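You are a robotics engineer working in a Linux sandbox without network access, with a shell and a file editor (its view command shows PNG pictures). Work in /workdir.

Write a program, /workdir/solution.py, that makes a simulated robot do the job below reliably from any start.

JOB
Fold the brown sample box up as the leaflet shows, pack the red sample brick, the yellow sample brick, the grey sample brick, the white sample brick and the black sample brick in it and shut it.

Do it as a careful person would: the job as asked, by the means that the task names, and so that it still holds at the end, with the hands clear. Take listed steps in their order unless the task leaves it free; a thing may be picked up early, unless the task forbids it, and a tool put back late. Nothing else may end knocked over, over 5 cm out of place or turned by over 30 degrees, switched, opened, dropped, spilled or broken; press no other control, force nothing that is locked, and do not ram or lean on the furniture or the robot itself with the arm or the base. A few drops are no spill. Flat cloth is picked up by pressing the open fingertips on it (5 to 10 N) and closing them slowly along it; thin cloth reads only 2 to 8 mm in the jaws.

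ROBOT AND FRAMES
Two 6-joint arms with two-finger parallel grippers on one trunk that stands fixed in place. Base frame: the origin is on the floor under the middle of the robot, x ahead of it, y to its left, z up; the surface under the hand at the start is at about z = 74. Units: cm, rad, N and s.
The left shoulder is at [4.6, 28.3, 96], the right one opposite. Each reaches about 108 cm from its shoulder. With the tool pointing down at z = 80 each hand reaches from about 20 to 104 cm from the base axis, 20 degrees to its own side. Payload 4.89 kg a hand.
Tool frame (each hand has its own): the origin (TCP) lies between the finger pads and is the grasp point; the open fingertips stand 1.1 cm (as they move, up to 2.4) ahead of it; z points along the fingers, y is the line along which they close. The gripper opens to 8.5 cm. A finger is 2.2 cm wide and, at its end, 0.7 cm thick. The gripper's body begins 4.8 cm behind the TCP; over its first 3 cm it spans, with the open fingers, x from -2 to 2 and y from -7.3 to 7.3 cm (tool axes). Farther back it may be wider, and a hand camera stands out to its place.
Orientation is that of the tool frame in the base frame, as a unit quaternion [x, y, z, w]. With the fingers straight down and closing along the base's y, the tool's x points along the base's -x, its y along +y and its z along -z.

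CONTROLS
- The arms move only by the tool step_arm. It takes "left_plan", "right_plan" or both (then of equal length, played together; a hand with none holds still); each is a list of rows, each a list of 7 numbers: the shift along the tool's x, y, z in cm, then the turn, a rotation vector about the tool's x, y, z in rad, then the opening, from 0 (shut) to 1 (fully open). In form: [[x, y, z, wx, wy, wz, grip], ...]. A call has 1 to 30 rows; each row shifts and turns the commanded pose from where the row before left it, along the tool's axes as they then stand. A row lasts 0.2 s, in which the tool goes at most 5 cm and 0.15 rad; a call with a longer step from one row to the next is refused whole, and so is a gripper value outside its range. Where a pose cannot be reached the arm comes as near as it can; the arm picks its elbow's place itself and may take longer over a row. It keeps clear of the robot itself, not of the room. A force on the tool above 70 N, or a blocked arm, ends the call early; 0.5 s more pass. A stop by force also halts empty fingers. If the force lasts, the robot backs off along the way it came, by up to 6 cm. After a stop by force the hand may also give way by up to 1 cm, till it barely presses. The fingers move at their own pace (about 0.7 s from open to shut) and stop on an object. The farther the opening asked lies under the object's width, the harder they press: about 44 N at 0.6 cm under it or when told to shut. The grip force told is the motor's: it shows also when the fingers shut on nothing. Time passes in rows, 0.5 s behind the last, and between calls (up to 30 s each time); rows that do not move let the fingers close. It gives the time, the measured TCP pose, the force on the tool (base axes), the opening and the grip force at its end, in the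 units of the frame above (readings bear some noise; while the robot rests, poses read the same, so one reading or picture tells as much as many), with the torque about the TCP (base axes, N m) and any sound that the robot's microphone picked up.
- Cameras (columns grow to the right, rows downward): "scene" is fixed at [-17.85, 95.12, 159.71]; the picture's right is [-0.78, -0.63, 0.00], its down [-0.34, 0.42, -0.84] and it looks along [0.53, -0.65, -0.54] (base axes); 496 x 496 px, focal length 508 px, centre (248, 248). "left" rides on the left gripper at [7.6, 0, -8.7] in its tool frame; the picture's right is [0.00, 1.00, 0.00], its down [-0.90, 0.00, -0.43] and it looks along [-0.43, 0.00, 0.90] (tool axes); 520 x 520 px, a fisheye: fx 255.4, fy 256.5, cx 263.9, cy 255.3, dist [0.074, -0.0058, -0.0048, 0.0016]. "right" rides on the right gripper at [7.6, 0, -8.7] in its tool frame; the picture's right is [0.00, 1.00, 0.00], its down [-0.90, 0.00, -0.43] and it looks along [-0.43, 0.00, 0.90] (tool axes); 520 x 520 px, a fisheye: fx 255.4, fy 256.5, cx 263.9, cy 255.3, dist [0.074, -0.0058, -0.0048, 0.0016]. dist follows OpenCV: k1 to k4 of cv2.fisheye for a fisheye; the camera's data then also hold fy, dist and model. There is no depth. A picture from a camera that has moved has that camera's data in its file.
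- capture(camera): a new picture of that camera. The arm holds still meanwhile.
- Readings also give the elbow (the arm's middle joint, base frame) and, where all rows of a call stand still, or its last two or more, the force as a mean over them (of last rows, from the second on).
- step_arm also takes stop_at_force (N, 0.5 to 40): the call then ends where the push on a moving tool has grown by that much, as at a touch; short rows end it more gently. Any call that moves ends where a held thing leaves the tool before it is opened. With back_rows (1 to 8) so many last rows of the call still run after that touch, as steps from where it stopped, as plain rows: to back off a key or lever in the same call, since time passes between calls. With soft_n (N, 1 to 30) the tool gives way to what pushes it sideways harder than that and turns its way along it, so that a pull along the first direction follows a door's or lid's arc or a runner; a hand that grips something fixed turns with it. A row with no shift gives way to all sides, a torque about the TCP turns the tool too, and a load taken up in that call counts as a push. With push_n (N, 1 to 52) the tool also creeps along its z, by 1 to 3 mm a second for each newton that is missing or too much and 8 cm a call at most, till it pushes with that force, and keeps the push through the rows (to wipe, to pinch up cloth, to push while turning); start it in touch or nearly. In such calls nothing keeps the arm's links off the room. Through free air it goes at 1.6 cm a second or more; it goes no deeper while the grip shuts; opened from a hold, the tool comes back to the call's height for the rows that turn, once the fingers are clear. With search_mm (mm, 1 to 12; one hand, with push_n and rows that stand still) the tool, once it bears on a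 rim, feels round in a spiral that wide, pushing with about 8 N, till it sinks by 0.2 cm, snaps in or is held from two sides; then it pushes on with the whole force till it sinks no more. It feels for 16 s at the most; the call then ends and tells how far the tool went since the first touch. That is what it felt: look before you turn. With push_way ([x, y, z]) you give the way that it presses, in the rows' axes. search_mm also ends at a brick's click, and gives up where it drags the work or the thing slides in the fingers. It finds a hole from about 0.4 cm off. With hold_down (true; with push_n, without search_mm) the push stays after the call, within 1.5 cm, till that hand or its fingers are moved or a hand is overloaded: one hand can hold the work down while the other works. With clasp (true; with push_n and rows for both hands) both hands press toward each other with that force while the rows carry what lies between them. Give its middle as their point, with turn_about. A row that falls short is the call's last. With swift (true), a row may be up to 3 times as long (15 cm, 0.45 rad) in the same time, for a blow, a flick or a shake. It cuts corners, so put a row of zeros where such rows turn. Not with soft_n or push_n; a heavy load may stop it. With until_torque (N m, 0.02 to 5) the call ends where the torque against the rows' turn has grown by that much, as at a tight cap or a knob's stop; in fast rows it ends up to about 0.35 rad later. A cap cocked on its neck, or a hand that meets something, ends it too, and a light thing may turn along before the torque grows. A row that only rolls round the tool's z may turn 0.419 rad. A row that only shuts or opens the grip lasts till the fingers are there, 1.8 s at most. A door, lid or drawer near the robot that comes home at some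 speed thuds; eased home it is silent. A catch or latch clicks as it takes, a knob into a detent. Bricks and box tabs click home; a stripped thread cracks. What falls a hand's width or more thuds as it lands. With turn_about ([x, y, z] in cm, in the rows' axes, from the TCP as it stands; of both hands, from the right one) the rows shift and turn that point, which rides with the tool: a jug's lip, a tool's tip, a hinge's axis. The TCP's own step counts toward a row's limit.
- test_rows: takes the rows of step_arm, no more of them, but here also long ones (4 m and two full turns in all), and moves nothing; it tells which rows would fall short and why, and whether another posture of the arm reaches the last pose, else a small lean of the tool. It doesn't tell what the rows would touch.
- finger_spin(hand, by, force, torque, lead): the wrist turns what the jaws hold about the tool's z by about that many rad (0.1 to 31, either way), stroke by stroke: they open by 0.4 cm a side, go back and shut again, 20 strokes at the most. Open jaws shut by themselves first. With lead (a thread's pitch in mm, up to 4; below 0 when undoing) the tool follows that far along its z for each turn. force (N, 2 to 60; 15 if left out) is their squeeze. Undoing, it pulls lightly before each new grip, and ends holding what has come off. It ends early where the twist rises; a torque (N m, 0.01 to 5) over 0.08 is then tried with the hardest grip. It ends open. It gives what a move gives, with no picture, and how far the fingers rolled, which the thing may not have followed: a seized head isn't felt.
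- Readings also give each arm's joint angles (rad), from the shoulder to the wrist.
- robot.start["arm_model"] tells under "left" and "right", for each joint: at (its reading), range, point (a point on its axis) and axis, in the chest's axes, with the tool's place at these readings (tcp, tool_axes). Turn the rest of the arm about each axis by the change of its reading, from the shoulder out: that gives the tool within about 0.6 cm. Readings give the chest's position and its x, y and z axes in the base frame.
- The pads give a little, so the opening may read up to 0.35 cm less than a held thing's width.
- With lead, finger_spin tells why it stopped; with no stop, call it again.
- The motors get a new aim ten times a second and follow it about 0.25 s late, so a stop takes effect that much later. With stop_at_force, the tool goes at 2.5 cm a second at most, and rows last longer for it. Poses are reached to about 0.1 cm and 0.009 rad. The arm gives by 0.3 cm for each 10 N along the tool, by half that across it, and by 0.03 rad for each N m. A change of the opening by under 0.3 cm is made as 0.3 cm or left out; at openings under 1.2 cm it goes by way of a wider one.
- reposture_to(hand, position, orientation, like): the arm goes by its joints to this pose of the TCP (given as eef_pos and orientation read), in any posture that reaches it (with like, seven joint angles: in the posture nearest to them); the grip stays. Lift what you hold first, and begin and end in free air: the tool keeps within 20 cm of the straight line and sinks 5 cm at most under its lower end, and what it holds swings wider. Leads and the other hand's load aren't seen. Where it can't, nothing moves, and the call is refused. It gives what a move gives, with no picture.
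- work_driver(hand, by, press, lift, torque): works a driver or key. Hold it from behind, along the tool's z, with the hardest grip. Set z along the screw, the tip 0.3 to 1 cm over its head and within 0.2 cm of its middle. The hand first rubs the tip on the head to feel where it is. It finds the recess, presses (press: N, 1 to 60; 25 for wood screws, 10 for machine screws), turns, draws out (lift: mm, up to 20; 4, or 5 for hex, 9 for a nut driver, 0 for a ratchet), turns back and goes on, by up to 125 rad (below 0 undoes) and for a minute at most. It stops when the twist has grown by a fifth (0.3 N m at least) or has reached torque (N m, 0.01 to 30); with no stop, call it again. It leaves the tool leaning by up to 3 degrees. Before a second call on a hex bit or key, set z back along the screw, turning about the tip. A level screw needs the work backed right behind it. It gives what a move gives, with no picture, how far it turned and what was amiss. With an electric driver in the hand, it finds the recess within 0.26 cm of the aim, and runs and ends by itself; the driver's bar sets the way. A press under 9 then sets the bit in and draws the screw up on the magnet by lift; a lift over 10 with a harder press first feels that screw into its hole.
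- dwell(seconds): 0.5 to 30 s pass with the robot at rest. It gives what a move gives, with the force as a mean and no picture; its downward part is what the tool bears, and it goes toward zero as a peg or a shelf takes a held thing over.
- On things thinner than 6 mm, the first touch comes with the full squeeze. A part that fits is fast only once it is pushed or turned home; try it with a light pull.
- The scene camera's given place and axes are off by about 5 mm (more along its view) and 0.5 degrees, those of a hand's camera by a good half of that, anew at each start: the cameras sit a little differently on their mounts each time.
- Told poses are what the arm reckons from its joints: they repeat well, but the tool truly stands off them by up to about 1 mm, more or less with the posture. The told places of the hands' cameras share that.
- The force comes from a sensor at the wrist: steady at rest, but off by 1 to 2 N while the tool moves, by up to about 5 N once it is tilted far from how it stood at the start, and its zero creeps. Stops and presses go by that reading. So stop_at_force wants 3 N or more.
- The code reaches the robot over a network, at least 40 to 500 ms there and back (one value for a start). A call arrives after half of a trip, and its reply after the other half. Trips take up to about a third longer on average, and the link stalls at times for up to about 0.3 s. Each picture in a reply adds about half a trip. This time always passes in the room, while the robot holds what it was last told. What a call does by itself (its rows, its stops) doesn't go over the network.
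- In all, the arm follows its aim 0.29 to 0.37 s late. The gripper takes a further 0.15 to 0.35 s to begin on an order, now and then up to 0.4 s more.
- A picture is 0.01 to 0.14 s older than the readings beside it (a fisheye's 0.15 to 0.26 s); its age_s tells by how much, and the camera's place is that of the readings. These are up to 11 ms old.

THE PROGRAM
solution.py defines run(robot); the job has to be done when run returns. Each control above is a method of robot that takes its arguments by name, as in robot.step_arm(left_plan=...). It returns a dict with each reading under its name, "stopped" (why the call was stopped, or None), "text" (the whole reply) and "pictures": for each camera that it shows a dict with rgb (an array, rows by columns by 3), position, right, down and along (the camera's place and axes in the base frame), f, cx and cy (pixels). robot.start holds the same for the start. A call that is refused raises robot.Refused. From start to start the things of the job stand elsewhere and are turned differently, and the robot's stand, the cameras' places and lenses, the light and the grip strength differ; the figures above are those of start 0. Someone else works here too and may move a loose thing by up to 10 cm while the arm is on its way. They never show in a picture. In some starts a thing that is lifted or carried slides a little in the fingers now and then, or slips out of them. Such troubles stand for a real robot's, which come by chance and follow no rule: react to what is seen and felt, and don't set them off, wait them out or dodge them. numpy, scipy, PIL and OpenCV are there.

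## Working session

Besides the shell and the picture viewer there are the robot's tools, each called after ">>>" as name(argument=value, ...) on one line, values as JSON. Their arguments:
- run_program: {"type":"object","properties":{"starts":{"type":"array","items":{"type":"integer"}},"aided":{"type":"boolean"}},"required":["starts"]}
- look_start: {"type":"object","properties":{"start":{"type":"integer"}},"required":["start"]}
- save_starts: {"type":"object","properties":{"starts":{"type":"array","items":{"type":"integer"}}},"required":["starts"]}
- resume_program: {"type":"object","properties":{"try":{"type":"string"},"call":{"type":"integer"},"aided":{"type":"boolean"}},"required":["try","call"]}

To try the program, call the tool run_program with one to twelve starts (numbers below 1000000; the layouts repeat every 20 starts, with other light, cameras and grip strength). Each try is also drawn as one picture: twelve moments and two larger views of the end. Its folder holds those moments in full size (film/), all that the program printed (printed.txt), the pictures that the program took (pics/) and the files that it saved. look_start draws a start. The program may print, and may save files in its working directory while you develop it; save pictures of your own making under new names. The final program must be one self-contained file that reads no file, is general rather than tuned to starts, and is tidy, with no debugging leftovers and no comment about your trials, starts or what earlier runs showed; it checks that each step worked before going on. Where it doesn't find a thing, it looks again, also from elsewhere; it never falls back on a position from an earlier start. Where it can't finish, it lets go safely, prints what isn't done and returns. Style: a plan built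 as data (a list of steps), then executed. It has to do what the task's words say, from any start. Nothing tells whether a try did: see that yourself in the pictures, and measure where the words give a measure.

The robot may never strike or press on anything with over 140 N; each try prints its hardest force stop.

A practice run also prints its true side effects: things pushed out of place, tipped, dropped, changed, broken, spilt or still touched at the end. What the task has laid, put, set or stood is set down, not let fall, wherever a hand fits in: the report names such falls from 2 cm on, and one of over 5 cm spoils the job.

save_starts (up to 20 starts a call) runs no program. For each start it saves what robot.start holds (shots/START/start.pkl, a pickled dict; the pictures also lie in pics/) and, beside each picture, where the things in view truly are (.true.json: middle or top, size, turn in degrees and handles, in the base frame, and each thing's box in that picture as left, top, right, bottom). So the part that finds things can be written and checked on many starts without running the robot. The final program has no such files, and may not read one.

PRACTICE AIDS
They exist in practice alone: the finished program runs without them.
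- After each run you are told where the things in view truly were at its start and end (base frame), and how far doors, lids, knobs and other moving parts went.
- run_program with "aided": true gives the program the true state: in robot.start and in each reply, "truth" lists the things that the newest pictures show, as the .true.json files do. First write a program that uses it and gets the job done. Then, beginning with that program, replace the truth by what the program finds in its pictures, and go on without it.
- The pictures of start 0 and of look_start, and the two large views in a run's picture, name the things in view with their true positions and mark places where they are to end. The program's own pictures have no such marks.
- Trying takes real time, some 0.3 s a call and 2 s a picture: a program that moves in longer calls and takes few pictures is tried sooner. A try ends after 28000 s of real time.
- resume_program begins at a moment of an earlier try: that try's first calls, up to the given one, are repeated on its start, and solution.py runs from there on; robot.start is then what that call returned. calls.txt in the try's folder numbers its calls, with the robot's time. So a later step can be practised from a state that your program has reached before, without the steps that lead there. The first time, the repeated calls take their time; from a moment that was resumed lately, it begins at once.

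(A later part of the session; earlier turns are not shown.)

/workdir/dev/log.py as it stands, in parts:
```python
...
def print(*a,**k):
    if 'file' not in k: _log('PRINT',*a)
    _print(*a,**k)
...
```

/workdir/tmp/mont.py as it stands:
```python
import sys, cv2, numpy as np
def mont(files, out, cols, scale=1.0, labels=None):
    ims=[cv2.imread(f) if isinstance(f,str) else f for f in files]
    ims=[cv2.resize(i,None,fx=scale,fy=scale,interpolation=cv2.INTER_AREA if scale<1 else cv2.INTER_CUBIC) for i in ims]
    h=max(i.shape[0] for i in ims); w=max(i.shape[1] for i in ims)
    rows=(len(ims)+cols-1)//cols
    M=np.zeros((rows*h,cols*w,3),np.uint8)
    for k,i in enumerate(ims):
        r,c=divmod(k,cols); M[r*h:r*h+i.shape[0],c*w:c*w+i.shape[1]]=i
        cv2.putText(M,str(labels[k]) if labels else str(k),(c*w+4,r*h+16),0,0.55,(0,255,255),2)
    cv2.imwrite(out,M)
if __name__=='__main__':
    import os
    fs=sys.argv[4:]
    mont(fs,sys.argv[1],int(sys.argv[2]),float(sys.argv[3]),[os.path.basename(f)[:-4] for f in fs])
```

```bash
cd /workdir && cat src/e_job.py
```

```text
# ------------------------------------------------------------- rehearsals of whole stages, for planning

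def with_way_back(skill):
    """A skill after which its hand has to be free to go away."""
    @functools.wraps(skill)
    def checked(hands, hand, *arguments):
        skill(hands, hand, *arguments)
        if not hands.rehearse(park, hand):
            raise Trouble('a dead end')
    return checked


def start_side(hands, side, holder, v, swing, flip):
    """Folds a side wall wherever the blank lies."""
    press_floor(hands, holder, vec(-3 * side, v, 0), turn(Z, swing) @ (-side * U))
    fold_side(hands, OTHER[holder], side, v, flip)


def move_blank(hands, hand, side, flip, places):
    park(hands, OTHER[hand])
    pinch_side(hands, hand, side, flip)
    carry(hands, hand, places)
    let_go(hands, hand)


def form_tray(hands, place, first_side):
    """All that is done with the box at the work place, up to the packing."""
    hands.scene.box = place
    if hands.scene.room_at(place) < 0:
        raise Trouble('no room for the blank')
    hands.scene.folds[SIDE[first_side] + ' side'] = 84
    start_side(hands, -first_side, SIDE[first_side], 0, 0, first_side)
    for side in (-1, 1):
        for hand in sorted(HANDS, key=lambda name: -hands.aims[name].p[2]):
            park(hands, hand)
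        pinch_side(hands, SIDE[-side], -side)
        for end in (-1, 1):
            fold_ear(hands, SIDE[side], side, end)
    roll_front(hands, 'right', 'left')
    draw_tabs_down(hands, 'right')
    seat_front(hands, 'right')
    raise_back(hands, 'right', 'left', 1)


def fold_wing(hands, side, slant, width=1.85):
    if hands.scene.folds.get(SIDE[side] + ' wing', 0) < 62:
        bend_flange(hands, 'right', side, slant, 130)
    crimp_wing(hands, 'right', side, slant, width)


def work_on_lid(hands, places, side, slant):
    """Takes the box to where a wing is folded; after the right wing the lid is shut there too."""
    if hands.scene.room_at(places[-1]) < 0:
        raise Trouble('no room for the box')
    carry(hands, 'left', places)
    fold_wing(hands, side, slant)
    if side > 0:
        bend_flange(hands, 'right', 0, 60, 115)
        park(hands, 'right')
        let_go(hands, 'left')
        shut_lid(hands, 'right', 'left')


# ----------------------------------------------------------------------------------- the job

WORK_PLACES = [Place(x, y, yaw) for x in (47, 51, 55, 59) for y in range(2, -35, -4) for yaw in (-90, -102, -114)]
WING_PLACES = {
    -1: [Place(x, y, yaw) for yaw in (180, -170) for y in (0, -6, -12, -18) for x in (55, 59, 51)],
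    1: [Place(x, y, yaw) for yaw in (-150, -140) for y in (-11, -16, -21) for x in (47, 50, 53, 56)],
}
SEARCH_SPOTS = [(x, y) for y in (20, -20, 42, -42) for x in (42, 68)]
FRONT_ANGLES = {'front wall': range(0, 91, 10), 'wall top': (0, 50, 85), 'inner wall': (0, 35, 95)}
LID_ANGLES = {'back wall': range(31, 88, 8), 'lid': range(0, 95, 2)}
SLOTS = [Place(u, 0.3, 90) for u in (-6.4, -3.2, 0, 3.2, 6.4)]


class Job:
    """The steps of the job and their checks. Each raises Trouble where something is amiss."""

    def __init__(self, robot):
        self.robot, self.scene = robot, Scene()
        self.hands = Hands(robot, self.scene)
        self.cameras = {hand: Camera() for hand in HANDS}
        self.holding = {}
        self.first_side = self.start_options = self.work_place = self.keep_out = self.slant = None

    # ---- looking

    def capture(self, hand):
        picture = self.hands.call(self.robot.capture, camera=hand)['pictures'][hand]
        return View(picture, self.cameras[hand], self.hands.spheres())

    def look(self, hand, point, heights, yaw=0.0, slants=(0,)):
        """A view of a point from above, or slanted along the yaw, or from as near to that as the hand can get."""
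        aside = vec(0, 1 if hand == 'left' else -1, 0)
        rolls = sorted((yaw, yaw + 180), key=lambda roll: -sin(roll) * aside[1] - cos(roll))
        leans = [turn(turn(Z, yaw) @ V, slant) for slant in slants]
        options = [(hand, vec(*point[:2], 0) + height * lean @ Z + shift * aside, roll, lean)
                   for height in heights for shift in (0, 5, 11) for lean in leans
                   for roll in (*rolls, rolls[0] + 60, rolls[0] - 60)]
        hover(self.hands, *self.hands.choose(with_way_back(hover), options, enough=1))
        return self.capture(hand)

    def note_bricks(self, views):
        """Takes in where the views show loose bricks, and gives their names."""
        scene, found = self.scene, {}
        for _, name, brick in sorted((seen for view in views for seen in find_bricks(view, scene)), key=lambda s: s[0]):
            if scene.ground.inside(brick.place.origin) > 0 and scene.ground.clearance(brick.place.origin) > 0:
                found[name] = brick
        scene.bricks.update(found)
        return found

    def see(self, hand, unsure=None, slants=(0,)):
        """Finds the box again; unsure names the creases that may stand at any of the angles given."""
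        scene, unsure = self.scene, unsure or {}
        choices = [dict(zip(unsure, angles)) for angles in itertools.product(*unsure.values())]
        doubts = {name: 10 if name in unsure else 4 for name in (*scene.folds, *unsure)
                  if name.endswith(('side', 'wing', 'back wall', 'lid', 'flap'))}
        for heights in ((30, 38), (42, 48)):
            view = self.look(hand, np.vstack(scene.solids()).mean(0), heights, scene.box.yaw, slants)
            for search in (False, True):
                place, folds = scene.box, scene.folds
                if search:
                    place = search_box([view], folds, place, 14, place.yaw + np.arange(-60, 61, 3))
                for _ in range(2 if unsure else 1):
                    rough = search_folds(view, place, folds, choices)
                    place, folds, agreeing = fit_box([view], place, {**folds, **rough}, doubts)
                folds.update(search_folds(view, place, folds, [rough, {name: folds[name] for name in rough}]))
                if agreeing > 20 and misfit(view, box_solids(place, folds), scene.ground) < 12:
                    scene.box = place
                    scene.folds.update({name: folds[name] for name in folds
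                                        if name in unsure or name.endswith(('side', 'back wall', 'lid'))})
                    self.note_bricks([view])
                    return view
        raise Trouble('the box does not look as it should')

    def measure(self, hand, name, low, high, angles=range(0, 121, 5)):
        self.see(hand, {name: angles})
        if not low <= self.scene.folds[name] <= high:
            raise Trouble(f'the {name} stands at {self.scene.folds[name]:.0f} degrees')

    def search_for(self, name):
        """Looks from one place after another until a brick is seen."""
        for x, y in SEARCH_SPOTS:
            hand = 'left' if y > 0 else 'right'
            self.free(OTHER[hand])
            if name in self.note_bricks([self.look(hand, (x, y), (40, 48))]):
                return
        raise Trouble(f'the {name} brick is not to be seen')

    def survey(self):
        """Finds the table, what stands on it, the blank and the bricks; the blank shows how the cameras sit."""
        scene, hands, cameras = self.scene, self.hands, list(self.cameras.values())
        first, views = [self.capture(hand) for hand in HANDS], []
        for hand in HANDS:
            hands.rise(hand, 34)
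        for hand in sorted(HANDS, key=lambda name: -abs(hands.aims[name].p[1])):
            park(hands, hand)
        for hand, side in zip(HANDS, (1, -1)):
            for x, y, roll in ((52, 38, 90), (52, 10, 90), (48, 8, 0), (70, 14, 0)):
                hands.perform(hover, [(hand, vec(x, y * side, 45), roll * side * flip) for flip in (1, -1)])
                views.append(self.capture(hand))
            park(hands, hand)
        place = search_box(views, {}, Place(55, 0, 0), 45, range(0, 360, 4))
        scene.box = fit_box(views, place, {}, {}, cameras)[0]
        scene.ground = Ground(first + views, scene.solids())
        self.note_bricks(views)
        for hand in HANDS:
            for yaw in (0, 90):
                views.append(self.look(hand, scene.box.to_base(4 * V), (30 + yaw / 15, 44), scene.box.yaw + yaw))
            park(hands, hand)
        scene.box, _, agreeing = fit_box(views, scene.box, {}, {}, cameras)
        if agreeing < 350 or max(misfit(view, scene.solids(), scene.ground) for view in views) > 25:
            raise Trouble('the views of the blank disagree')

    def check_bricks(self):
        for name in BRICKS:
            if name not in self.scene.bricks:
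                self.find_brick(name)

    # ---- holding

    def release(self, hand):
        """Ends a hold, once the other hand is out of the way."""
        if hand in self.holding:
            park(self.hands, OTHER[hand])
            if self.holding.pop(hand) != 'floor':
                let_go(self.hands, hand)
            self.hands.rise(hand, 10)

    def free(self, hand):
        self.release(hand)
        park(self.hands, hand)

    def hold_side(self, side):
        """Has the hand on that side pinch the side wall, while the other one has just seen the box."""
        holder = SIDE[side]
        if self.holding.get(holder) != 'side':
            self.free(OTHER[holder])
            self.release(holder)
            self.see(holder)
            self.holding[holder] = 'side'
            pinch_side(self.hands, holder, side)
            self.see(OTHER[holder])

    def hold_front(self):
        if self.holding.get('left') != 'front':
            self.free('right')
            self.release('left')
            self.see('left')
            self.holding['left'] = 'front'
            pinch_front(self.hands, 'left')

    def withdraw(self):
        """Sets down what is held, lets go and takes both hands away."""
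        hands = self.hands
        for hand in HANDS:
            hands.settle(hand)
            if hand not in self.holding and hands.aims[hand].width < hands.opening(hand) - 0.6:
                hands.play({hand: [shifted(hands.aims[hand], Z * (TABLE - tip_of(hands.aims[hand])[2]))]}, 1,
                           stop_at_force=5)
                hands.grip(hand, hands.opening(hand) + 1)
        for hand in sorted(HANDS, key=lambda name: (name in self.holding, -hands.aims[name].p[2])):
            self.free(hand)

    # ---- making room

    def plan_start(self):
        """Chooses the side wall to begin with and the work place, and marks the space that this takes."""
        scene, hands = self.scene, self.hands
        for hand in HANDS:
            self.free(hand)
        options = [(side, holder, v, swing, flip) for v, swing in ((0, 0), (0, 40), (0, -40), (4, 0), (-4, 0))
                   for side in (1, -1) for holder in HANDS for flip in (1, -1)]
        bricks, scene.bricks = scene.bricks, {}
        try:
            self.start_options = hands.choose(start_side, options, enough=3)
            self.first_side = side = self.start_options[0]
            places = sorted(WORK_PLACES, key=lambda at: at.distance(scene.box) + 2 * abs(at.x - 52) + abs(at.yaw + 90))
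            self.work_place = hands.choose(form_tray, [(place, side) for place in places], enough=1)[0]
            start = hands.rehearse(start_side, *self.start_options)
            swept = start.swept + hands.rehearse(form_tray, self.work_place, side).swept
            for hand in sorted(HANDS, key=lambda name: name == self.start_options[1]):
                park(start, hand)
            places = start.choose(move_blank, self.carry_options(), enough=1)[-1]
        finally:
            scene.bricks = bricks
        grid, spheres = scene.ground.grid, np.vstack(swept)
        taken = grid.draw([corners for place in [scene.box] + places for corners in box_solids(place, {})])
        taken |= grid.draw([self.work_place.to_base(np.array([(u, v, 0) for u in (-18, 18) for v in (11, 31)]))])
        for x, y, _, radius in spheres[spheres[:, 2] - spheres[:, 3] < TABLE + 2.5]:
            taken |= grid.draw([vec(x, y) + radius * np.array([(1, 1), (1, -1), (-1, 1), (-1, -1)])])
        self.keep_out = grid.distance_to(taken)

    def draw_nearer(self):
        """Slides the flat blank some way toward the right hand, which also takes it away from the leaflet."""
        scene, grid = self.scene, self.scene.ground.grid
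        shift = vec(56, -16, TABLE) - scene.box.origin
        shift *= min(1, 11 / np.linalg.norm(shift))
        self.keep_out = grid.distance_to(grid.draw([np.vstack([s, s + shift]) for s in scene.solids()])) - 1.5
        self.make_room()
        self.hands.perform(slide_blank, [('right', v, jaws, shift @ scene.box.axes)
                                         for v in (5, 10) for jaws in (V, -V, U, -U)], enough=2)
        self.see('right')

    def carry_options(self):
        start, goal = self.scene.box, self.work_place
        spin = wrap(goal.yaw - start.yaw)
        ways = [way(start, goal, turning, middle)
                for middle in (None, (goal.x, goal.y), (start.x, start.y), (goal.x, goal.y - 10),
                               (goal.x - 6, goal.y - 16))
                for turning in ([spin] if abs(spin) < 120 else [spin, spin - np.copysign(360, spin)])]
        return [(hand, self.first_side, flip, places) for places in ways
                for hand in (SIDE[self.first_side], SIDE[-self.first_side]) for flip in (-1, 1)]

    def bricks_in_the_way(self):
        grid = self.scene.ground.grid
        return [name for name, brick in self.scene.bricks.items()
                if grid.read(self.keep_out, surface([brick.corners()])).min() < 1.2]

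    def find_brick(self, name):
        """Looks at a brick from close by, and for it where it is no longer there. Gives the hand that is over it."""
        scene = self.scene
        for _ in range(4):
            if name not in scene.bricks:
                self.search_for(name)
            known = scene.bricks[name].place
            hand = 'left' if known.y > 0 else 'right'
            self.free(OTHER[hand])
            self.release(hand)
            if name not in self.note_bricks([self.look(hand, known.origin, (24, 32, 42), known.yaw + 90)]):
                del scene.bricks[name]
            elif scene.bricks[name].place.distance(known) < 4:
                return hand
        raise Trouble(f'the {name} brick is not to be found')

    def plan_move(self, hand, name, places, axes, side=0):
        """The arguments of move_brick to one of the places: with that hand if it can, and upright if it can."""
        def options(leans):
            fitting = [grasp for jaws in axes for lean in leans for grasp in grasps(self.scene, name, jaws, lean)]
            return [(mover, name, grasp, Place(place.x, place.y, place.yaw + spin), side)
                    for mover in (hand, OTHER[hand]) for place in places for grasp in fitting for spin in (0, 180)]

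        others, skill = self.scene.raised_points(without=name), with_way_back(move_brick)
        try:
            return self.hands.choose(skill, options((0,)), enough=3, avoid=others)
        except Trouble:
            return self.hands.choose(skill, options(() if side else (22, -22)), avoid=others)

    def put_aside(self, name, keep_out, wish=None):
        """Moves a brick to a free spot, as near to the place wished for, or else to its own, as may be."""
        scene, grid, hand = self.scene, self.scene.ground.grid, self.find_brick(name)
        points, wish = grid.points(), wish or scene.bricks[name].place
        free = (keep_out > 6) & (scene.ground.to_edge > 7)
        for other, brick in scene.bricks.items():
            if other != name:
                free &= np.linalg.norm(points - brick.place.origin[:2], axis=-1) > 10.5
        spots = points[free & (points[..., 0] > 32) & (np.linalg.norm(points, axis=-1) < 85)]
        spots = spots[scene.ground.clearance(np.insert(spots, 2, TABLE, axis=1)) > 10]
        costs = np.linalg.norm(spots - wish.origin[:2], axis=-1) + np.maximum(np.linalg.norm(spots, axis=-1), 72)
        costs += 30 * ((spots[:, 1] > scene.box.y) != (wish.y > scene.box.y))
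        places = [Place(*spot, wish.yaw) for spot in spots[np.argsort(costs)][:600:100]]
        move_brick(self.hands, *self.plan_move(hand, name, places, (U, V)))

    def make_room(self):
        """Moves the bricks aside that lie where the blank or the hands will be."""
        for _ in range(2 * len(BRICKS)):
            for name in self.bricks_in_the_way()[:1]:
                self.put_aside(name, self.keep_out)
        if self.bricks_in_the_way():
            raise Trouble('bricks are still in the way')

    # ---- the tray

    def fold_first_side(self):
        scene = self.scene
        for _ in range(4):
            if self.start_options is None:
                try:
                    self.plan_start()
                except Trouble:
                    self.start_options = None
                    self.draw_nearer()
                    continue
            planned = scene.box
            self.make_room()
            side, holder, v, swing, flip = self.start_options
            self.free(OTHER[holder])
            self.see(holder, {SIDE[side] + ' side': range(0, 121, 5)})
            if scene.box.near(planned, 1.5, 4) and not self.bricks_in_the_way():
                press_floor(self.hands, holder, vec(-3 * side, v, 0), turn(Z, swing) @ (-side * U))
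                self.holding[holder] = 'floor'
                self.see(OTHER[holder])
                if scene.box.near(planned, 1.5, 4):
                    return fold_side(self.hands, OTHER[holder], side, v, flip)
            self.start_options = None
        raise Trouble('the blank does not stay where it was seen')

    def check_first_side(self):
        self.measure(OTHER[self.start_options[1]], SIDE[self.first_side] + ' side', 76, 100)

    def bring_to_work_place(self):
        for hand in HANDS:
            self.release(hand)
        self.make_room()
        hand = self.hands.choose(move_blank, self.carry_options(), enough=1)[0]
        self.free(OTHER[hand])
        self.see(hand)
        options = [option for option in self.carry_options() if option[0] == hand]
        self.holding[hand] = 'side'
        self.hands.perform(move_blank, options, enough=1)
        del self.holding[hand]
        self.see(hand)

    def check_work_place(self):
        if not self.scene.box.near(self.work_place, 2.5, 7):
            raise Trouble('the blank is not at the work place')

    def fold_second_side(self):
        side = -self.first_side
        self.make_room()
        self.free(SIDE[side])
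        self.see(SIDE[-side], {SIDE[side] + ' side': range(0, 121, 5)})
        press_floor(self.hands, SIDE[-side], vec(-3 * side, 0, 0), -side * U)
        self.holding[SIDE[-side]] = 'floor'
        self.see(SIDE[side])
        fold_side(self.hands, SIDE[side], side, 0, -side)

    def check_second_side(self):
        self.measure(SIDE[-self.first_side], SIDE[-self.first_side] + ' side', 76, 100)

    def fold_ear(self, side, end):
        self.hold_side(-side)
        fold_ear(self.hands, SIDE[side], side, end)

    def check_ear(self, side, end):
        self.measure(SIDE[side], f'{SIDE[side]} {"back" if end > 0 else "front"} ear', 70, 120, range(3, 121, 10))

    def roll_front(self):
        hands, folds = self.hands, self.scene.folds
        if 'front wall' in folds:
            self.see('right', FRONT_ANGLES)
        self.hold_side(-1)
        if folds.setdefault('front wall', 0) < 80:
            hands.clicks = 0
        roll_front(hands, 'right', 'left')
        folds.update({'left side': 90, 'right side': 90})
        for width in (0.6, 0, 0.7):
            draw_tabs_down(hands, 'right', width)
            seat_front(hands, 'right')
            if hands.clicks >= 2:
                return
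            hands.move('right', [astride_front(8, 3.2)] * 3 + [astride_front(1.6, 3.2)])
        raise Trouble('the tabs did not click')

    def check_front(self):
        self.see('right')

    def raise_back(self):
        self.hold_side(-1)
        raise_back(self.hands, 'right', 'left', 1)

    def check_back(self):
        self.measure('right', 'back wall', 28, 60, range(0, 91, 4))

    # ---- packing

    def see_tray(self):
        self.release('left')
        hand = min(HANDS, key=lambda name: np.linalg.norm(self.hands.aims[name].p - self.scene.box.origin))
        self.free(OTHER[hand])
        return self.see(hand)

    def choose_slot(self, name):
        """The side by which a brick comes in, and its slot. The row grows outward, so no brick passes over another."""
        scene = self.scene
        own = scene.side_of(scene.bricks[name])
        free = [slot for slot in SLOTS if all(brick.place is not slot for brick in scene.packed.values())]
        if not scene.packed:
            return own, SLOTS[::-own][sum(scene.side_of(brick) == own for brick in scene.bricks.values()) - 1]
        for side in (own, -own):
            open_end = list(itertools.takewhile(lambda slot: slot in free, SLOTS[::-side]))
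            if open_end:
                return side, open_end[-1]
        return own, free[0]

    def plan_packing(self, name):
        """The slot for a brick and the move there."""
        scene, hand = self.scene, self.find_brick(name)
        if scene.in_tray(scene.bricks[name]):
            raise Trouble(f'the {name} brick has fallen into the tray')
        side, slot = self.choose_slot(name)
        return slot, self.plan_move(hand, name, [scene.box.locate(slot)], (U,), side)

    def pack(self, last):
        """Packs the bricks up to this one. One that can't go straight to its slot is first laid beside the box."""
        scene, grid = self.scene, self.scene.ground.grid
        self.see_tray()
        for name in BRICKS[:BRICKS.index(last) + 1]:
            if name not in scene.packed:
                try:
                    slot, move = self.plan_packing(name)
                except Trouble:
                    if name not in scene.bricks:
                        raise
                    beside = scene.box.locate(Place(18 * self.choose_slot(name)[0], 0, 90))
                    self.put_aside(name, grid.distance_to(grid.draw(scene.solids())), beside)
                    slot, move = self.plan_packing(name)
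                move_brick(self.hands, *move)
                scene.packed[name] = scene.bricks.pop(name)._replace(place=slot)

    def check_packed(self, _):
        scene, view = self.scene, self.see_tray()
        for name in list(scene.packed):
            top = scene.packed_corners(name)[4:]
            points = np.linspace(*np.linspace(top[[0, 3]], top[[1, 2]], 11)[1:-1].swapaxes(0, 1), 11)[[3, 7]]
            kinds = view.read(view.cast(points.reshape(-1, 3))[None])[1]
            if np.isin(kinds, (BRICK_KINDS[name], UNSEEN)).mean() < 0.7:
                scene.bricks[name] = scene.packed.pop(name)._replace(place=Place(*top.mean(0)[:2], scene.box.yaw + 90))
                raise Trouble(f'the {name} brick is not in its place')

    # ---- the lid

    def place_for_wing(self, side):
        scene = self.scene
        self.hold_front()
        self.free('right')
        options = [(way(scene.box, place, wrap(place.yaw - scene.box.yaw)), side, slant)
                   for place in WING_PLACES[side] for slant in ((40, 48) if side < 0 else (52, 44))]
        places, _, self.slant = self.hands.choose(work_on_lid, options, enough=0.5)
        carry(self.hands, 'left', places)
        self.hands.press('left', -24 * Z, 5, hold_down=True)
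        self.see('right')

    def fold_wing(self, side):
        self.place_for_wing(side)
        fold_wing(self.hands, side, self.slant)

    def check_wing(self, side):
        self.measure('right', SIDE[side] + ' wing', 84, 105)

    def fold_flap(self):
        if not self.holding:
            self.place_for_wing(1)
        bend_flange(self.hands, 'right', 0, 60, 115)

    def check_flap(self):
        self.measure('right', 'flap', 45, 80)

    def shut_lid(self):
        self.release('left')
        self.see('right', LID_ANGLES if 'lid' in self.scene.folds else None)
        self.scene.folds.setdefault('lid', 0)
        park(self.hands, 'right')
        shut_lid(self.hands, 'right', 'left')

    def check_shut(self):
        self.free('left')
        self.hands.wait(3)
        self.see('right', LID_ANGLES, slants=(40, -40))
        slope = 180 - self.scene.folds['back wall'] - self.scene.folds['lid']
        if slope > 4:
            raise Trouble(f'the lid stands open by {slope:.0f} degrees')


Step = namedtuple('Step', 'name action check arguments', defaults=(None, ()))

PLAN = [
    Step('find the blank and the bricks', Job.survey, Job.check_bricks),
    Step('fold one side wall up', Job.fold_first_side, Job.check_first_side),
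    Step('bring the blank in front of the robot', Job.bring_to_work_place, Job.check_work_place),
    Step('fold the other side wall up', Job.fold_second_side, Job.check_second_side),
    *[Step(f'fold the {SIDE[side]} {end_name} ear in', Job.fold_ear, Job.check_ear, (side, end))
      for side in (-1, 1) for end, end_name in ((-1, 'front'), (1, 'back'))],
    Step('fold the front wall up and over, and click its tabs home', Job.roll_front, Job.check_front),
    Step('fold the back wall up', Job.raise_back, Job.check_back),
    *[Step(f'pack the {name} brick', Job.pack, Job.check_packed, (name,)) for name in BRICKS],
    *[Step(f'fold the {SIDE[side]} wing in', Job.fold_wing, Job.check_wing, (side,)) for side in (-1, 1)],
    Step('fold the flap in', Job.fold_flap, Job.check_flap),
    Step('shut the lid', Job.shut_lid, Job.check_shut),
    Step('take the hands away', Job.withdraw),
]


def attempt(job, step, tries=8):
    """Does a step and checks it; after a failure the hands let go and it is tried again."""
    setbacks = (Trouble, job.robot.Refused, ValueError, cv2.error)
    for _ in range(tries):
        try:
            step.action(job, *step.arguments)
            if step.check:
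                step.check(job, *step.arguments)
            return True
        except setbacks as trouble:
            print(f'Could not {step.name}: {trouble}.')
        try:
            job.withdraw()
        except setbacks as trouble:
            print(f'Could not take the hands away: {trouble}.')
    return False


def run(robot):
    job = Job(robot)
    for index, step in enumerate(PLAN):
        if not attempt(job, step):
            print('Not done: ' + '; '.join(left.name for left in PLAN[index:]) + '.')
            return
    print('The box is folded, packed and shut.')
```

```bash
cd /workdir && cat tmp/ends.py && python3 tmp/ends.py 057 && python3 -c "
from PIL import Image; print(Image.open('tmp/ends.png').size)"; for d in runs/057_*; do echo "$d: $(tail -1 $d/printed.txt)"; done
```

```text
import sys,glob,cv2; sys.path.insert(0,'/workdir/tmp')
from mont import mont
ds=sorted(glob.glob(f'/workdir/runs/{sys.argv[1]}_start*'))
ims=[cv2.imread(sorted(glob.glob(d+'/pics/*_right.png'))[-1])[20:260,110:420] for d in ds]
mont(ims,'/workdir/tmp/ends.png',4,1.1,[d.split('start')[-1] for d in ds])
(1364, 792)
runs/057_start10001: The box is folded, packed and shut.
runs/057_start1007: The box is folded, packed and shut.
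runs/057_start11017: The box is folded, packed and shut.
runs/057_start12004: The box is folded, packed and shut.
runs/057_start2511: The box is folded, packed and shut.
runs/057_start3014: The box is folded, packed and shut.
runs/057_start4018: The box is folded, packed and shut.
runs/057_start5016: The box is folded, packed and shut.
runs/057_start6010: The box is folded, packed and shut.
runs/057_start7006: The box is folded, packed and shut.
runs/057_start8002: The box is folded, packed and shut.
runs/057_start9015: The box is folded, packed and shut.
```

View /workdir/tmp/ends.png

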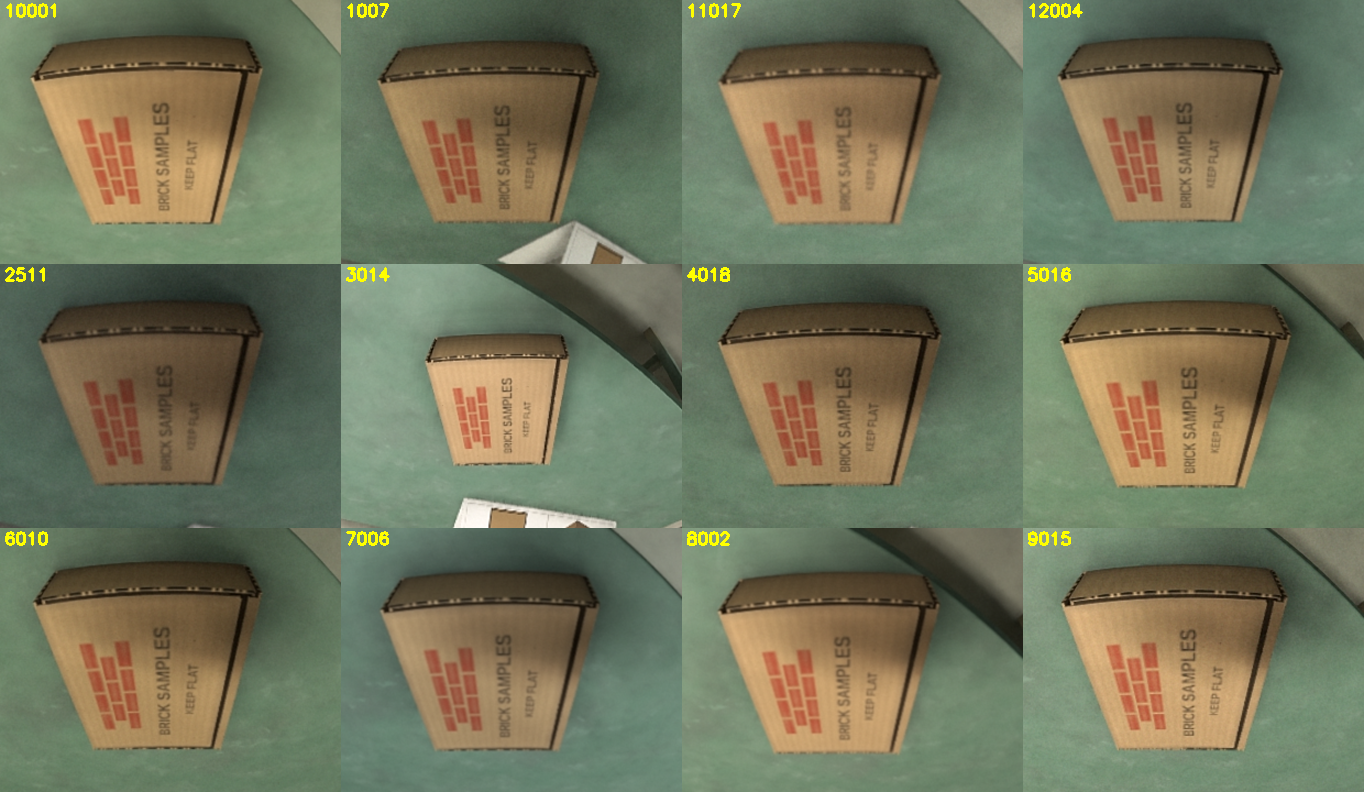

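```bash
cd /workdir && cp tmp/src_055/*.py src/ && ./build.sh && md5sum solution.py && cat build.sh tmp/replay.py tmp/w1.py tmp/w2.py tmp/w3.py dev/log.py; cat runs/057_start8002/printed.txt
```

```text
1893 solution.py
5e1307d491454ae3d212a574b4537e38  solution.py
#!/bin/bash
# usage: build.sh [extra files appended for practice]
cd /workdir; cat src/a_base.py src/b_vision.py src/c_motion.py src/d_skills.py src/e_job.py "$@" > solution.py; python3 -m py_compile solution.py && wc -l solution.py
"""Views of a plain run, with the mounts calibrated from its survey pictures."""
import sys,glob,json; A=sys.argv[1:]; sys.argv=['x']
exec(open('/workdir/tmp/fake.py').read().replace("if __name__=='__main__'","if 0"))
def load(f,cams):
    h=f.split('_')[-1][:-4]; j=json.load(open(f[:-3]+'json')); p={k:(np.array(v) if isinstance(v,list) else v) for k,v in j.items()}; p['rgb']=cv2.imread(f)[...,::-1].copy()
    return View(p,cams[h],np.zeros((0,4)))
def prepare(d):
    cams={h:Camera() for h in HANDS}; fs=sorted(glob.glob(f'/workdir/runs/{d}/pics/*_[lr]*.png'))[2:]
    vs=[load(f,cams) for f in fs[:14]]; first,views=vs[:2],vs[2:]
    place=search_box(views,{},Place(55,0,0),45,range(0,360,4)); place=fit_box(views,place,{},{},list(cams.values()))[0]
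    return cams,fs,Ground(first+views[:8],box_solids(place,{}))
TRAY={'left side':90,'right side':90,'front wall':89,'wall top':84,'inner wall':95,'back wall':38,**{f'{s} {e} ear':93 for s in HANDS for e in('front','back')}}
def overlay(v,solids,half=27):
    g=Grid(np.vstack(solids).mean(0),half,0.1); c,k=v.read(g.points()); col,row,_=np.float32(v.pixels(v.rays(g.points())))
    im=cv2.remap(v.picture['rgb'][...,::-1].copy(),col,row,cv2.INTER_LINEAR); km=np.array([(0,140,0),(40,110,170),(200,200,200),(0,230,230),(0,0,220),(0,0,0)],np.uint8)[k]
    sh=g.draw([v.cast(s) for s in solids]); e=sh>cv2.erode(sh,np.ones((3,3),np.uint8)); im[e]=km[e]=(255,0,255)
    return im,km
exec(open('/workdir/tmp/replay.py').read())
sys.path.insert(0,'/workdir/tmp'); from mont import mont
cams,fs,ground=prepare('057_start8002'); ims=[]
for n in (637,662,666,677,702,714):
    v=load([f for f in fs if f'/{n}_' in f][0],cams); folds={**TRAY,'left wing':90,'right wing':90}
    doubts={k:4 for k in folds if k.endswith(('side','wing','back wall'))}; doubts['right wing']=10
    place=search_box([v],folds,Place(53,-11,-150),6,range(-156,-143,2)); place,folds,ag=fit_box([v],place,folds,doubts)
    g=Grid(place.origin,50,0.2); seen=v.card_map(g)
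    sc=[(seen*g.draw([v.cast(c) for c in box_solids(place,{**folds,'right wing':a})])).sum() for a in range(70,121,5)]
    print(n,f'({place.x:.2f},{place.y:.2f},{place.yaw:.1f})',ag,{k:round(folds[k]) for k in doubts},'misfit',round(misfit(v,box_solids(place,folds),ground),1),np.array(sc,int)-int(max(sc)))
    if n in(637,662,677): ims+=overlay(v,box_solids(place,folds),24)
mont(ims[::2]+ims[1::2],'/workdir/tmp/e2.png',3,0.9)
exec(open('/workdir/tmp/replay.py').read())
def see(v,place,folds,unsure,passes):
    choices=[dict(zip(unsure,a)) for a in itertools.product(*unsure.values())]
    doubts={n:10 if n in unsure else 4 for n in (*folds,*unsure) if n.endswith(('side','wing','back wall','lid','flap'))}
    for _ in range(passes):
        rough=search_folds(v,place,folds,choices); place,folds,ag=fit_box([v],place,{**folds,**rough},doubts)
    folds.update(search_folds(v,place,folds,[rough,{n:folds[n] for n in rough}]))
    return [round(folds[n]) for n in unsure]
if A[0]=='8002':
    cams,fs,ground=prepare('057_start8002')
    for n in (637,677,714):
        v=load([f for f in fs if f'/{n}_' in f][0],cams); folds={**TRAY,'back wall':34,'left wing':90,'right wing':90}
        print(n,[see(v,Place(53.05,-10.95,-150),folds,{'right wing':range(0,121,5)},p) for p in (1,2)])
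else:
  for d in sorted(glob.glob(f'/workdir/runs/{A[0]}_start*')):
    lines=open(d+'/log.txt').read().split('\n'); step=''; out=[]; seen=set()
    for l in lines:
        if '=====' in l: step=l.split('===== ')[1]
        if 'capture' in l: where=l
        if '  FIT' in l and ('measure' in where or 'check_shut' in where):
            n=int(l[1:].split()[0]); f=f'{d}/fit_{n:03d}.pkl'
            if n in seen: continue
            seen.add(n); pic,mount,table,place,folds,doubts,res,rf,T=pickle.load(open(f,'rb')); c=Camera(); c.mount,c.table=mount,table; v=View(pic,c,pic['spheres'])
            if 'ear' in step: name=step[9:-3]; unsure={name:range(3,121,10)}; folds[name]=93
            elif 'shut' in step: unsure=LID_ANGLES; folds.update({'back wall':87,'lid':91})
            else:
                name=[k for k in doubts if doubts[k]==10][0]; unsure={name:range(0,91,4) if name=='back wall' else range(0,121,5)}
                folds[name]={'back wall':38,'flap':62}.get(name,84 if 'side' in name else 90)
            a,b=[see(v,Place(*place),dict(folds),unsure,p) for p in (1,2)]
            out.append('/'.join(map(str,a))+('' if a==b else '>'+'/'.join(map(str,b))))
    print(d[-8:],*out,flush=True)
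exec(open('/workdir/tmp/replay.py').read())
sys.path.insert(0,'/workdir/tmp'); from mont import mont
cams,fs,ground=prepare('057_start8002'); ims=[]
v=load([f for f in fs if '/637_' in f][0],cams); folds={**TRAY,'back wall':34,'left wing':90,'right wing':90}; place=Place(53.05,-10.95,-150)
doubts={k:4 for k in folds if k.endswith(('side','wing','back wall'))}; doubts['right wing']=10
for p in range(3):
    g=Grid(place.origin,50,0.2); seen=v.card_map(g)
    sc=[(seen*g.draw([v.cast(c) for c in box_solids(place,{**folds,'right wing':a})])).sum() for a in range(70,121,5)]
    rough=search_folds(v,place,folds,[{'right wing':a} for a in range(0,121,5)]); print(rough,np.array(sc,int)-int(max(sc)))
    place,folds,ag=fit_box([v],place,{**folds,**rough},doubts)
    print(f'({place.x:.2f},{place.y:.2f},{place.yaw:.1f})',ag,{k:round(folds[k]) for k in doubts},'misfit',round(misfit(v,box_solids(place,folds),ground),1))
    ims.append(overlay(v,box_solids(place,folds),28)[0])
mont(ims[:2],'/workdir/tmp/e2.png',2,1.1)


# ===== practice-only logging =====
import time as _time, traceback as _tb, pickle as _pk
np.set_printoptions(precision=2, suppress=True, linewidth=220)
SHORT={'right side':'Rs','left side':'Ls','right front ear':'RFe','left front ear':'LFe','right back ear':'RBe','left back ear':'LBe','front wall':'Fw','wall top':'Wt','inner wall':'Iw','back wall':'Bw','lid':'Lid','left lid wing':'Lw','right lid wing':'Rw','lid flap':'Fl','left wing':'Lw','right wing':'Rw','flap':'Fl'}
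class _L:
    f=None; job=None; T={}; now={}; n=0; clock=0; t0=_time.time(); pic=0; fit=None; mis=None
def _log(*a):
    if _L.f is None: _L.f=open('log.txt','w')
    print(f'[{_L.n} {_L.clock:.0f}s]',*a,file=_L.f,flush=True)
def _angles(T): return ' '.join(f"{SHORT[n[17:]]}={t['now']:.0f}" for n,t in sorted(T.items()) if n[17:] in SHORT and abs(t.get('now',0))>0.5)
def _where():
    st=[f for f in _tb.extract_stack() if f.name not in ('play','move','push','press','_where','call','<module>','run','_run','attempt','perform','grip','shift','_see','wrapped') and 'solution' in f.filename]
    return '>'.join(f.name for f in st[-3:])+(f':{st[-1].lineno}' if st else '')
def _module():
    import sys,types
    m=types.ModuleType(__name__); m.__dict__.update(globals()); sys.modules[__name__]=m
class _Robot:
    def __init__(s,r): _module(); s.r=r; s.start=r.start; s.Refused=r.Refused; s.note(r.start)
    def note(s,r):
        _L.clock=r.get('clock',_L.clock)
        if r.get('truth'): _L.now={t['name']:t for t in r['truth']}; _L.T.update(_L.now)
    def __getattr__(s,name):
        def call(**k):
            _L.n+=1
            r=getattr(s.r,name)(**k); s.note(r); job=_L.job; out=''
            if name=='capture': _L.pic+=1; _log('capture',k['camera'],_L.pic,_where()); return r
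            for h in HANDS:
                if h+'_plan' in k or name=='dwell' and h in job.holding:
                    at=Pose(vec(*r[h+'_eef_pos']),Rotation.from_quat(r[h+'_orientation']).as_matrix(),r[h+'_opening']); P=job.scene.box or ROOM
                    out+=f" {h[0]}:{P.from_base(tip_of(at))} F{(P.axes.T@vec(*r[h+'_contact_force'])).round(0)} w{at.width:.2f} r{len(k.get(h+'_plan',[]))}"
            txt=' | '.join(l[:160] for l in r['text'].split('\n') if not l.startswith(('left_','right_','chest','clock','left joints','right joints')))
            _log(_where(),out,*[f'{a}={b:.0f}' for a,b in k.items() if a in('push_n','stop_at_force','seconds')],txt)
            return r
        return call
def _boxerr(place):
    b=_L.now.get('brown sample box')
    return f"err({place.from_base(vec(*b['centre']))[:2]},{wrap(b['yaw']-place.yaw):.1f},t{b['tilt']})" if b else ''
_fit,_mis=fit_box,misfit
def fit_box(views,place,folds,doubts,cameras=()):
    r=_fit(views,place,folds,doubts,cameras)
    _log('  FIT',f'({r[0].x:.2f},{r[0].y:.2f},{r[0].yaw:.1f}) moved({place.from_base(r[0].origin)[:2]},{wrap(r[0].yaw-place.yaw):.1f})',_boxerr(r[0]),f'agree {r[2]:.0f}',' '.join(f'{SHORT[n]}={a:.0f}' for n,a in sorted(r[1].items()) if abs(a)>1.5),'| TRUE',_angles(_L.now),*[c.mount for c in cameras])
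    if len(views)>1: _pk.dump(([(dict(v.picture),np.packbits(v.colours[...,0]>8),list(_L.job.cameras.values()).index(v.camera),v.camera.table) for v in views],_L.T),open(f'cal_{_L.n:03d}.pkl','wb'))
    else:
        v=views[0]; _pk.dump((dict(v.picture,spheres=_L.job.hands.spheres()),v.camera.mount,v.camera.table,(place.x,place.y,place.yaw),folds,doubts,(r[0].x,r[0].y,r[0].yaw),r[1],_L.now),open(f'fit_{_L.n:03d}.pkl','wb'))
    return r
def misfit(view,solids,g):
    r=_mis(view,solids,g); _log('  MISFIT',f'{r:.1f}'); return r
_nb=Job.note_bricks
def note_bricks(self,views):
    r=_nb(self,views); out=[]
    for n,b in r.items():
        t=_L.T.get(n+' sample brick')
        out.append(f"{n}({b.place.x:.1f},{b.place.y:.1f},{b.place.yaw:.0f},h{b.height})"+(f"err({b.place.from_base(vec(*t['centre']))[:2]},{wrap(2*(t['yaw']-b.place.yaw))/2:.0f})" if t else ''))
    if out: _log('  BRICKS',*out)
    return r
Job.note_bricks=note_bricks
_attempt=attempt
def attempt(job,step,*a,**k):
    _L.job=job; _log('=====',step.name)
    try: ok=_attempt(job,step,*a,**k)
    except Exception: _log(_tb.format_exc()); raise
    b=job.scene.box
    if PRINT_STEPS and _L.T: job.robot.capture(camera='scene')
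    if not ok or PRINT_STEPS: print(f"{_L.n} {_L.clock:.0f}s {step.name[:26]}: {'ok' if ok else 'FAILED'}",b and f'({b.x:.0f},{b.y:.0f},{b.yaw:.0f})',_angles(_L.now))
    try: _pk.dump({k:v for k,v in job.__dict__.items() if k not in('robot','hands','scene','cameras')}|{'scene':job.scene.__dict__,'aims':job.hands.aims,'heard':job.hands.clicks,'cameras':job.cameras,'next':PLAN.index(step)+1,'arm_model':job.robot.start['arm_model'],'chest':{k:job.robot.start[k] for k in ('chest position','chest axes')}},open(f'state_{PLAN.index(step):02d}_{_L.n}.pkl','wb'))
    except Exception as e: _log('no state',e)
    return ok and step.name!=STOP_AFTER
_print=print
def print(*a,**k):
    if 'file' not in k: _log('PRINT',*a)
    _print(*a,**k)
PRINT_STEPS=False; STOP_AFTER=None
_run=run
def run(robot):
    _run(_Robot(robot)); print(f'{_L.n} calls, {_L.clock:.0f} s, real {_time.time()-_L.t0:.0f} s;',_angles(_L.T))
Could not fold one side wall up: the fingers missed the yellow brick.
Could not pack the yellow brick: the yellow brick slipped out.
Could not pack the grey brick: the grey brick slipped out.
Could not fold the right wing in: the right wing stands at 110 degrees.
Could not fold the right wing in: the right wing stands at 110 degrees.
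The box is folded, packed and shut.
```

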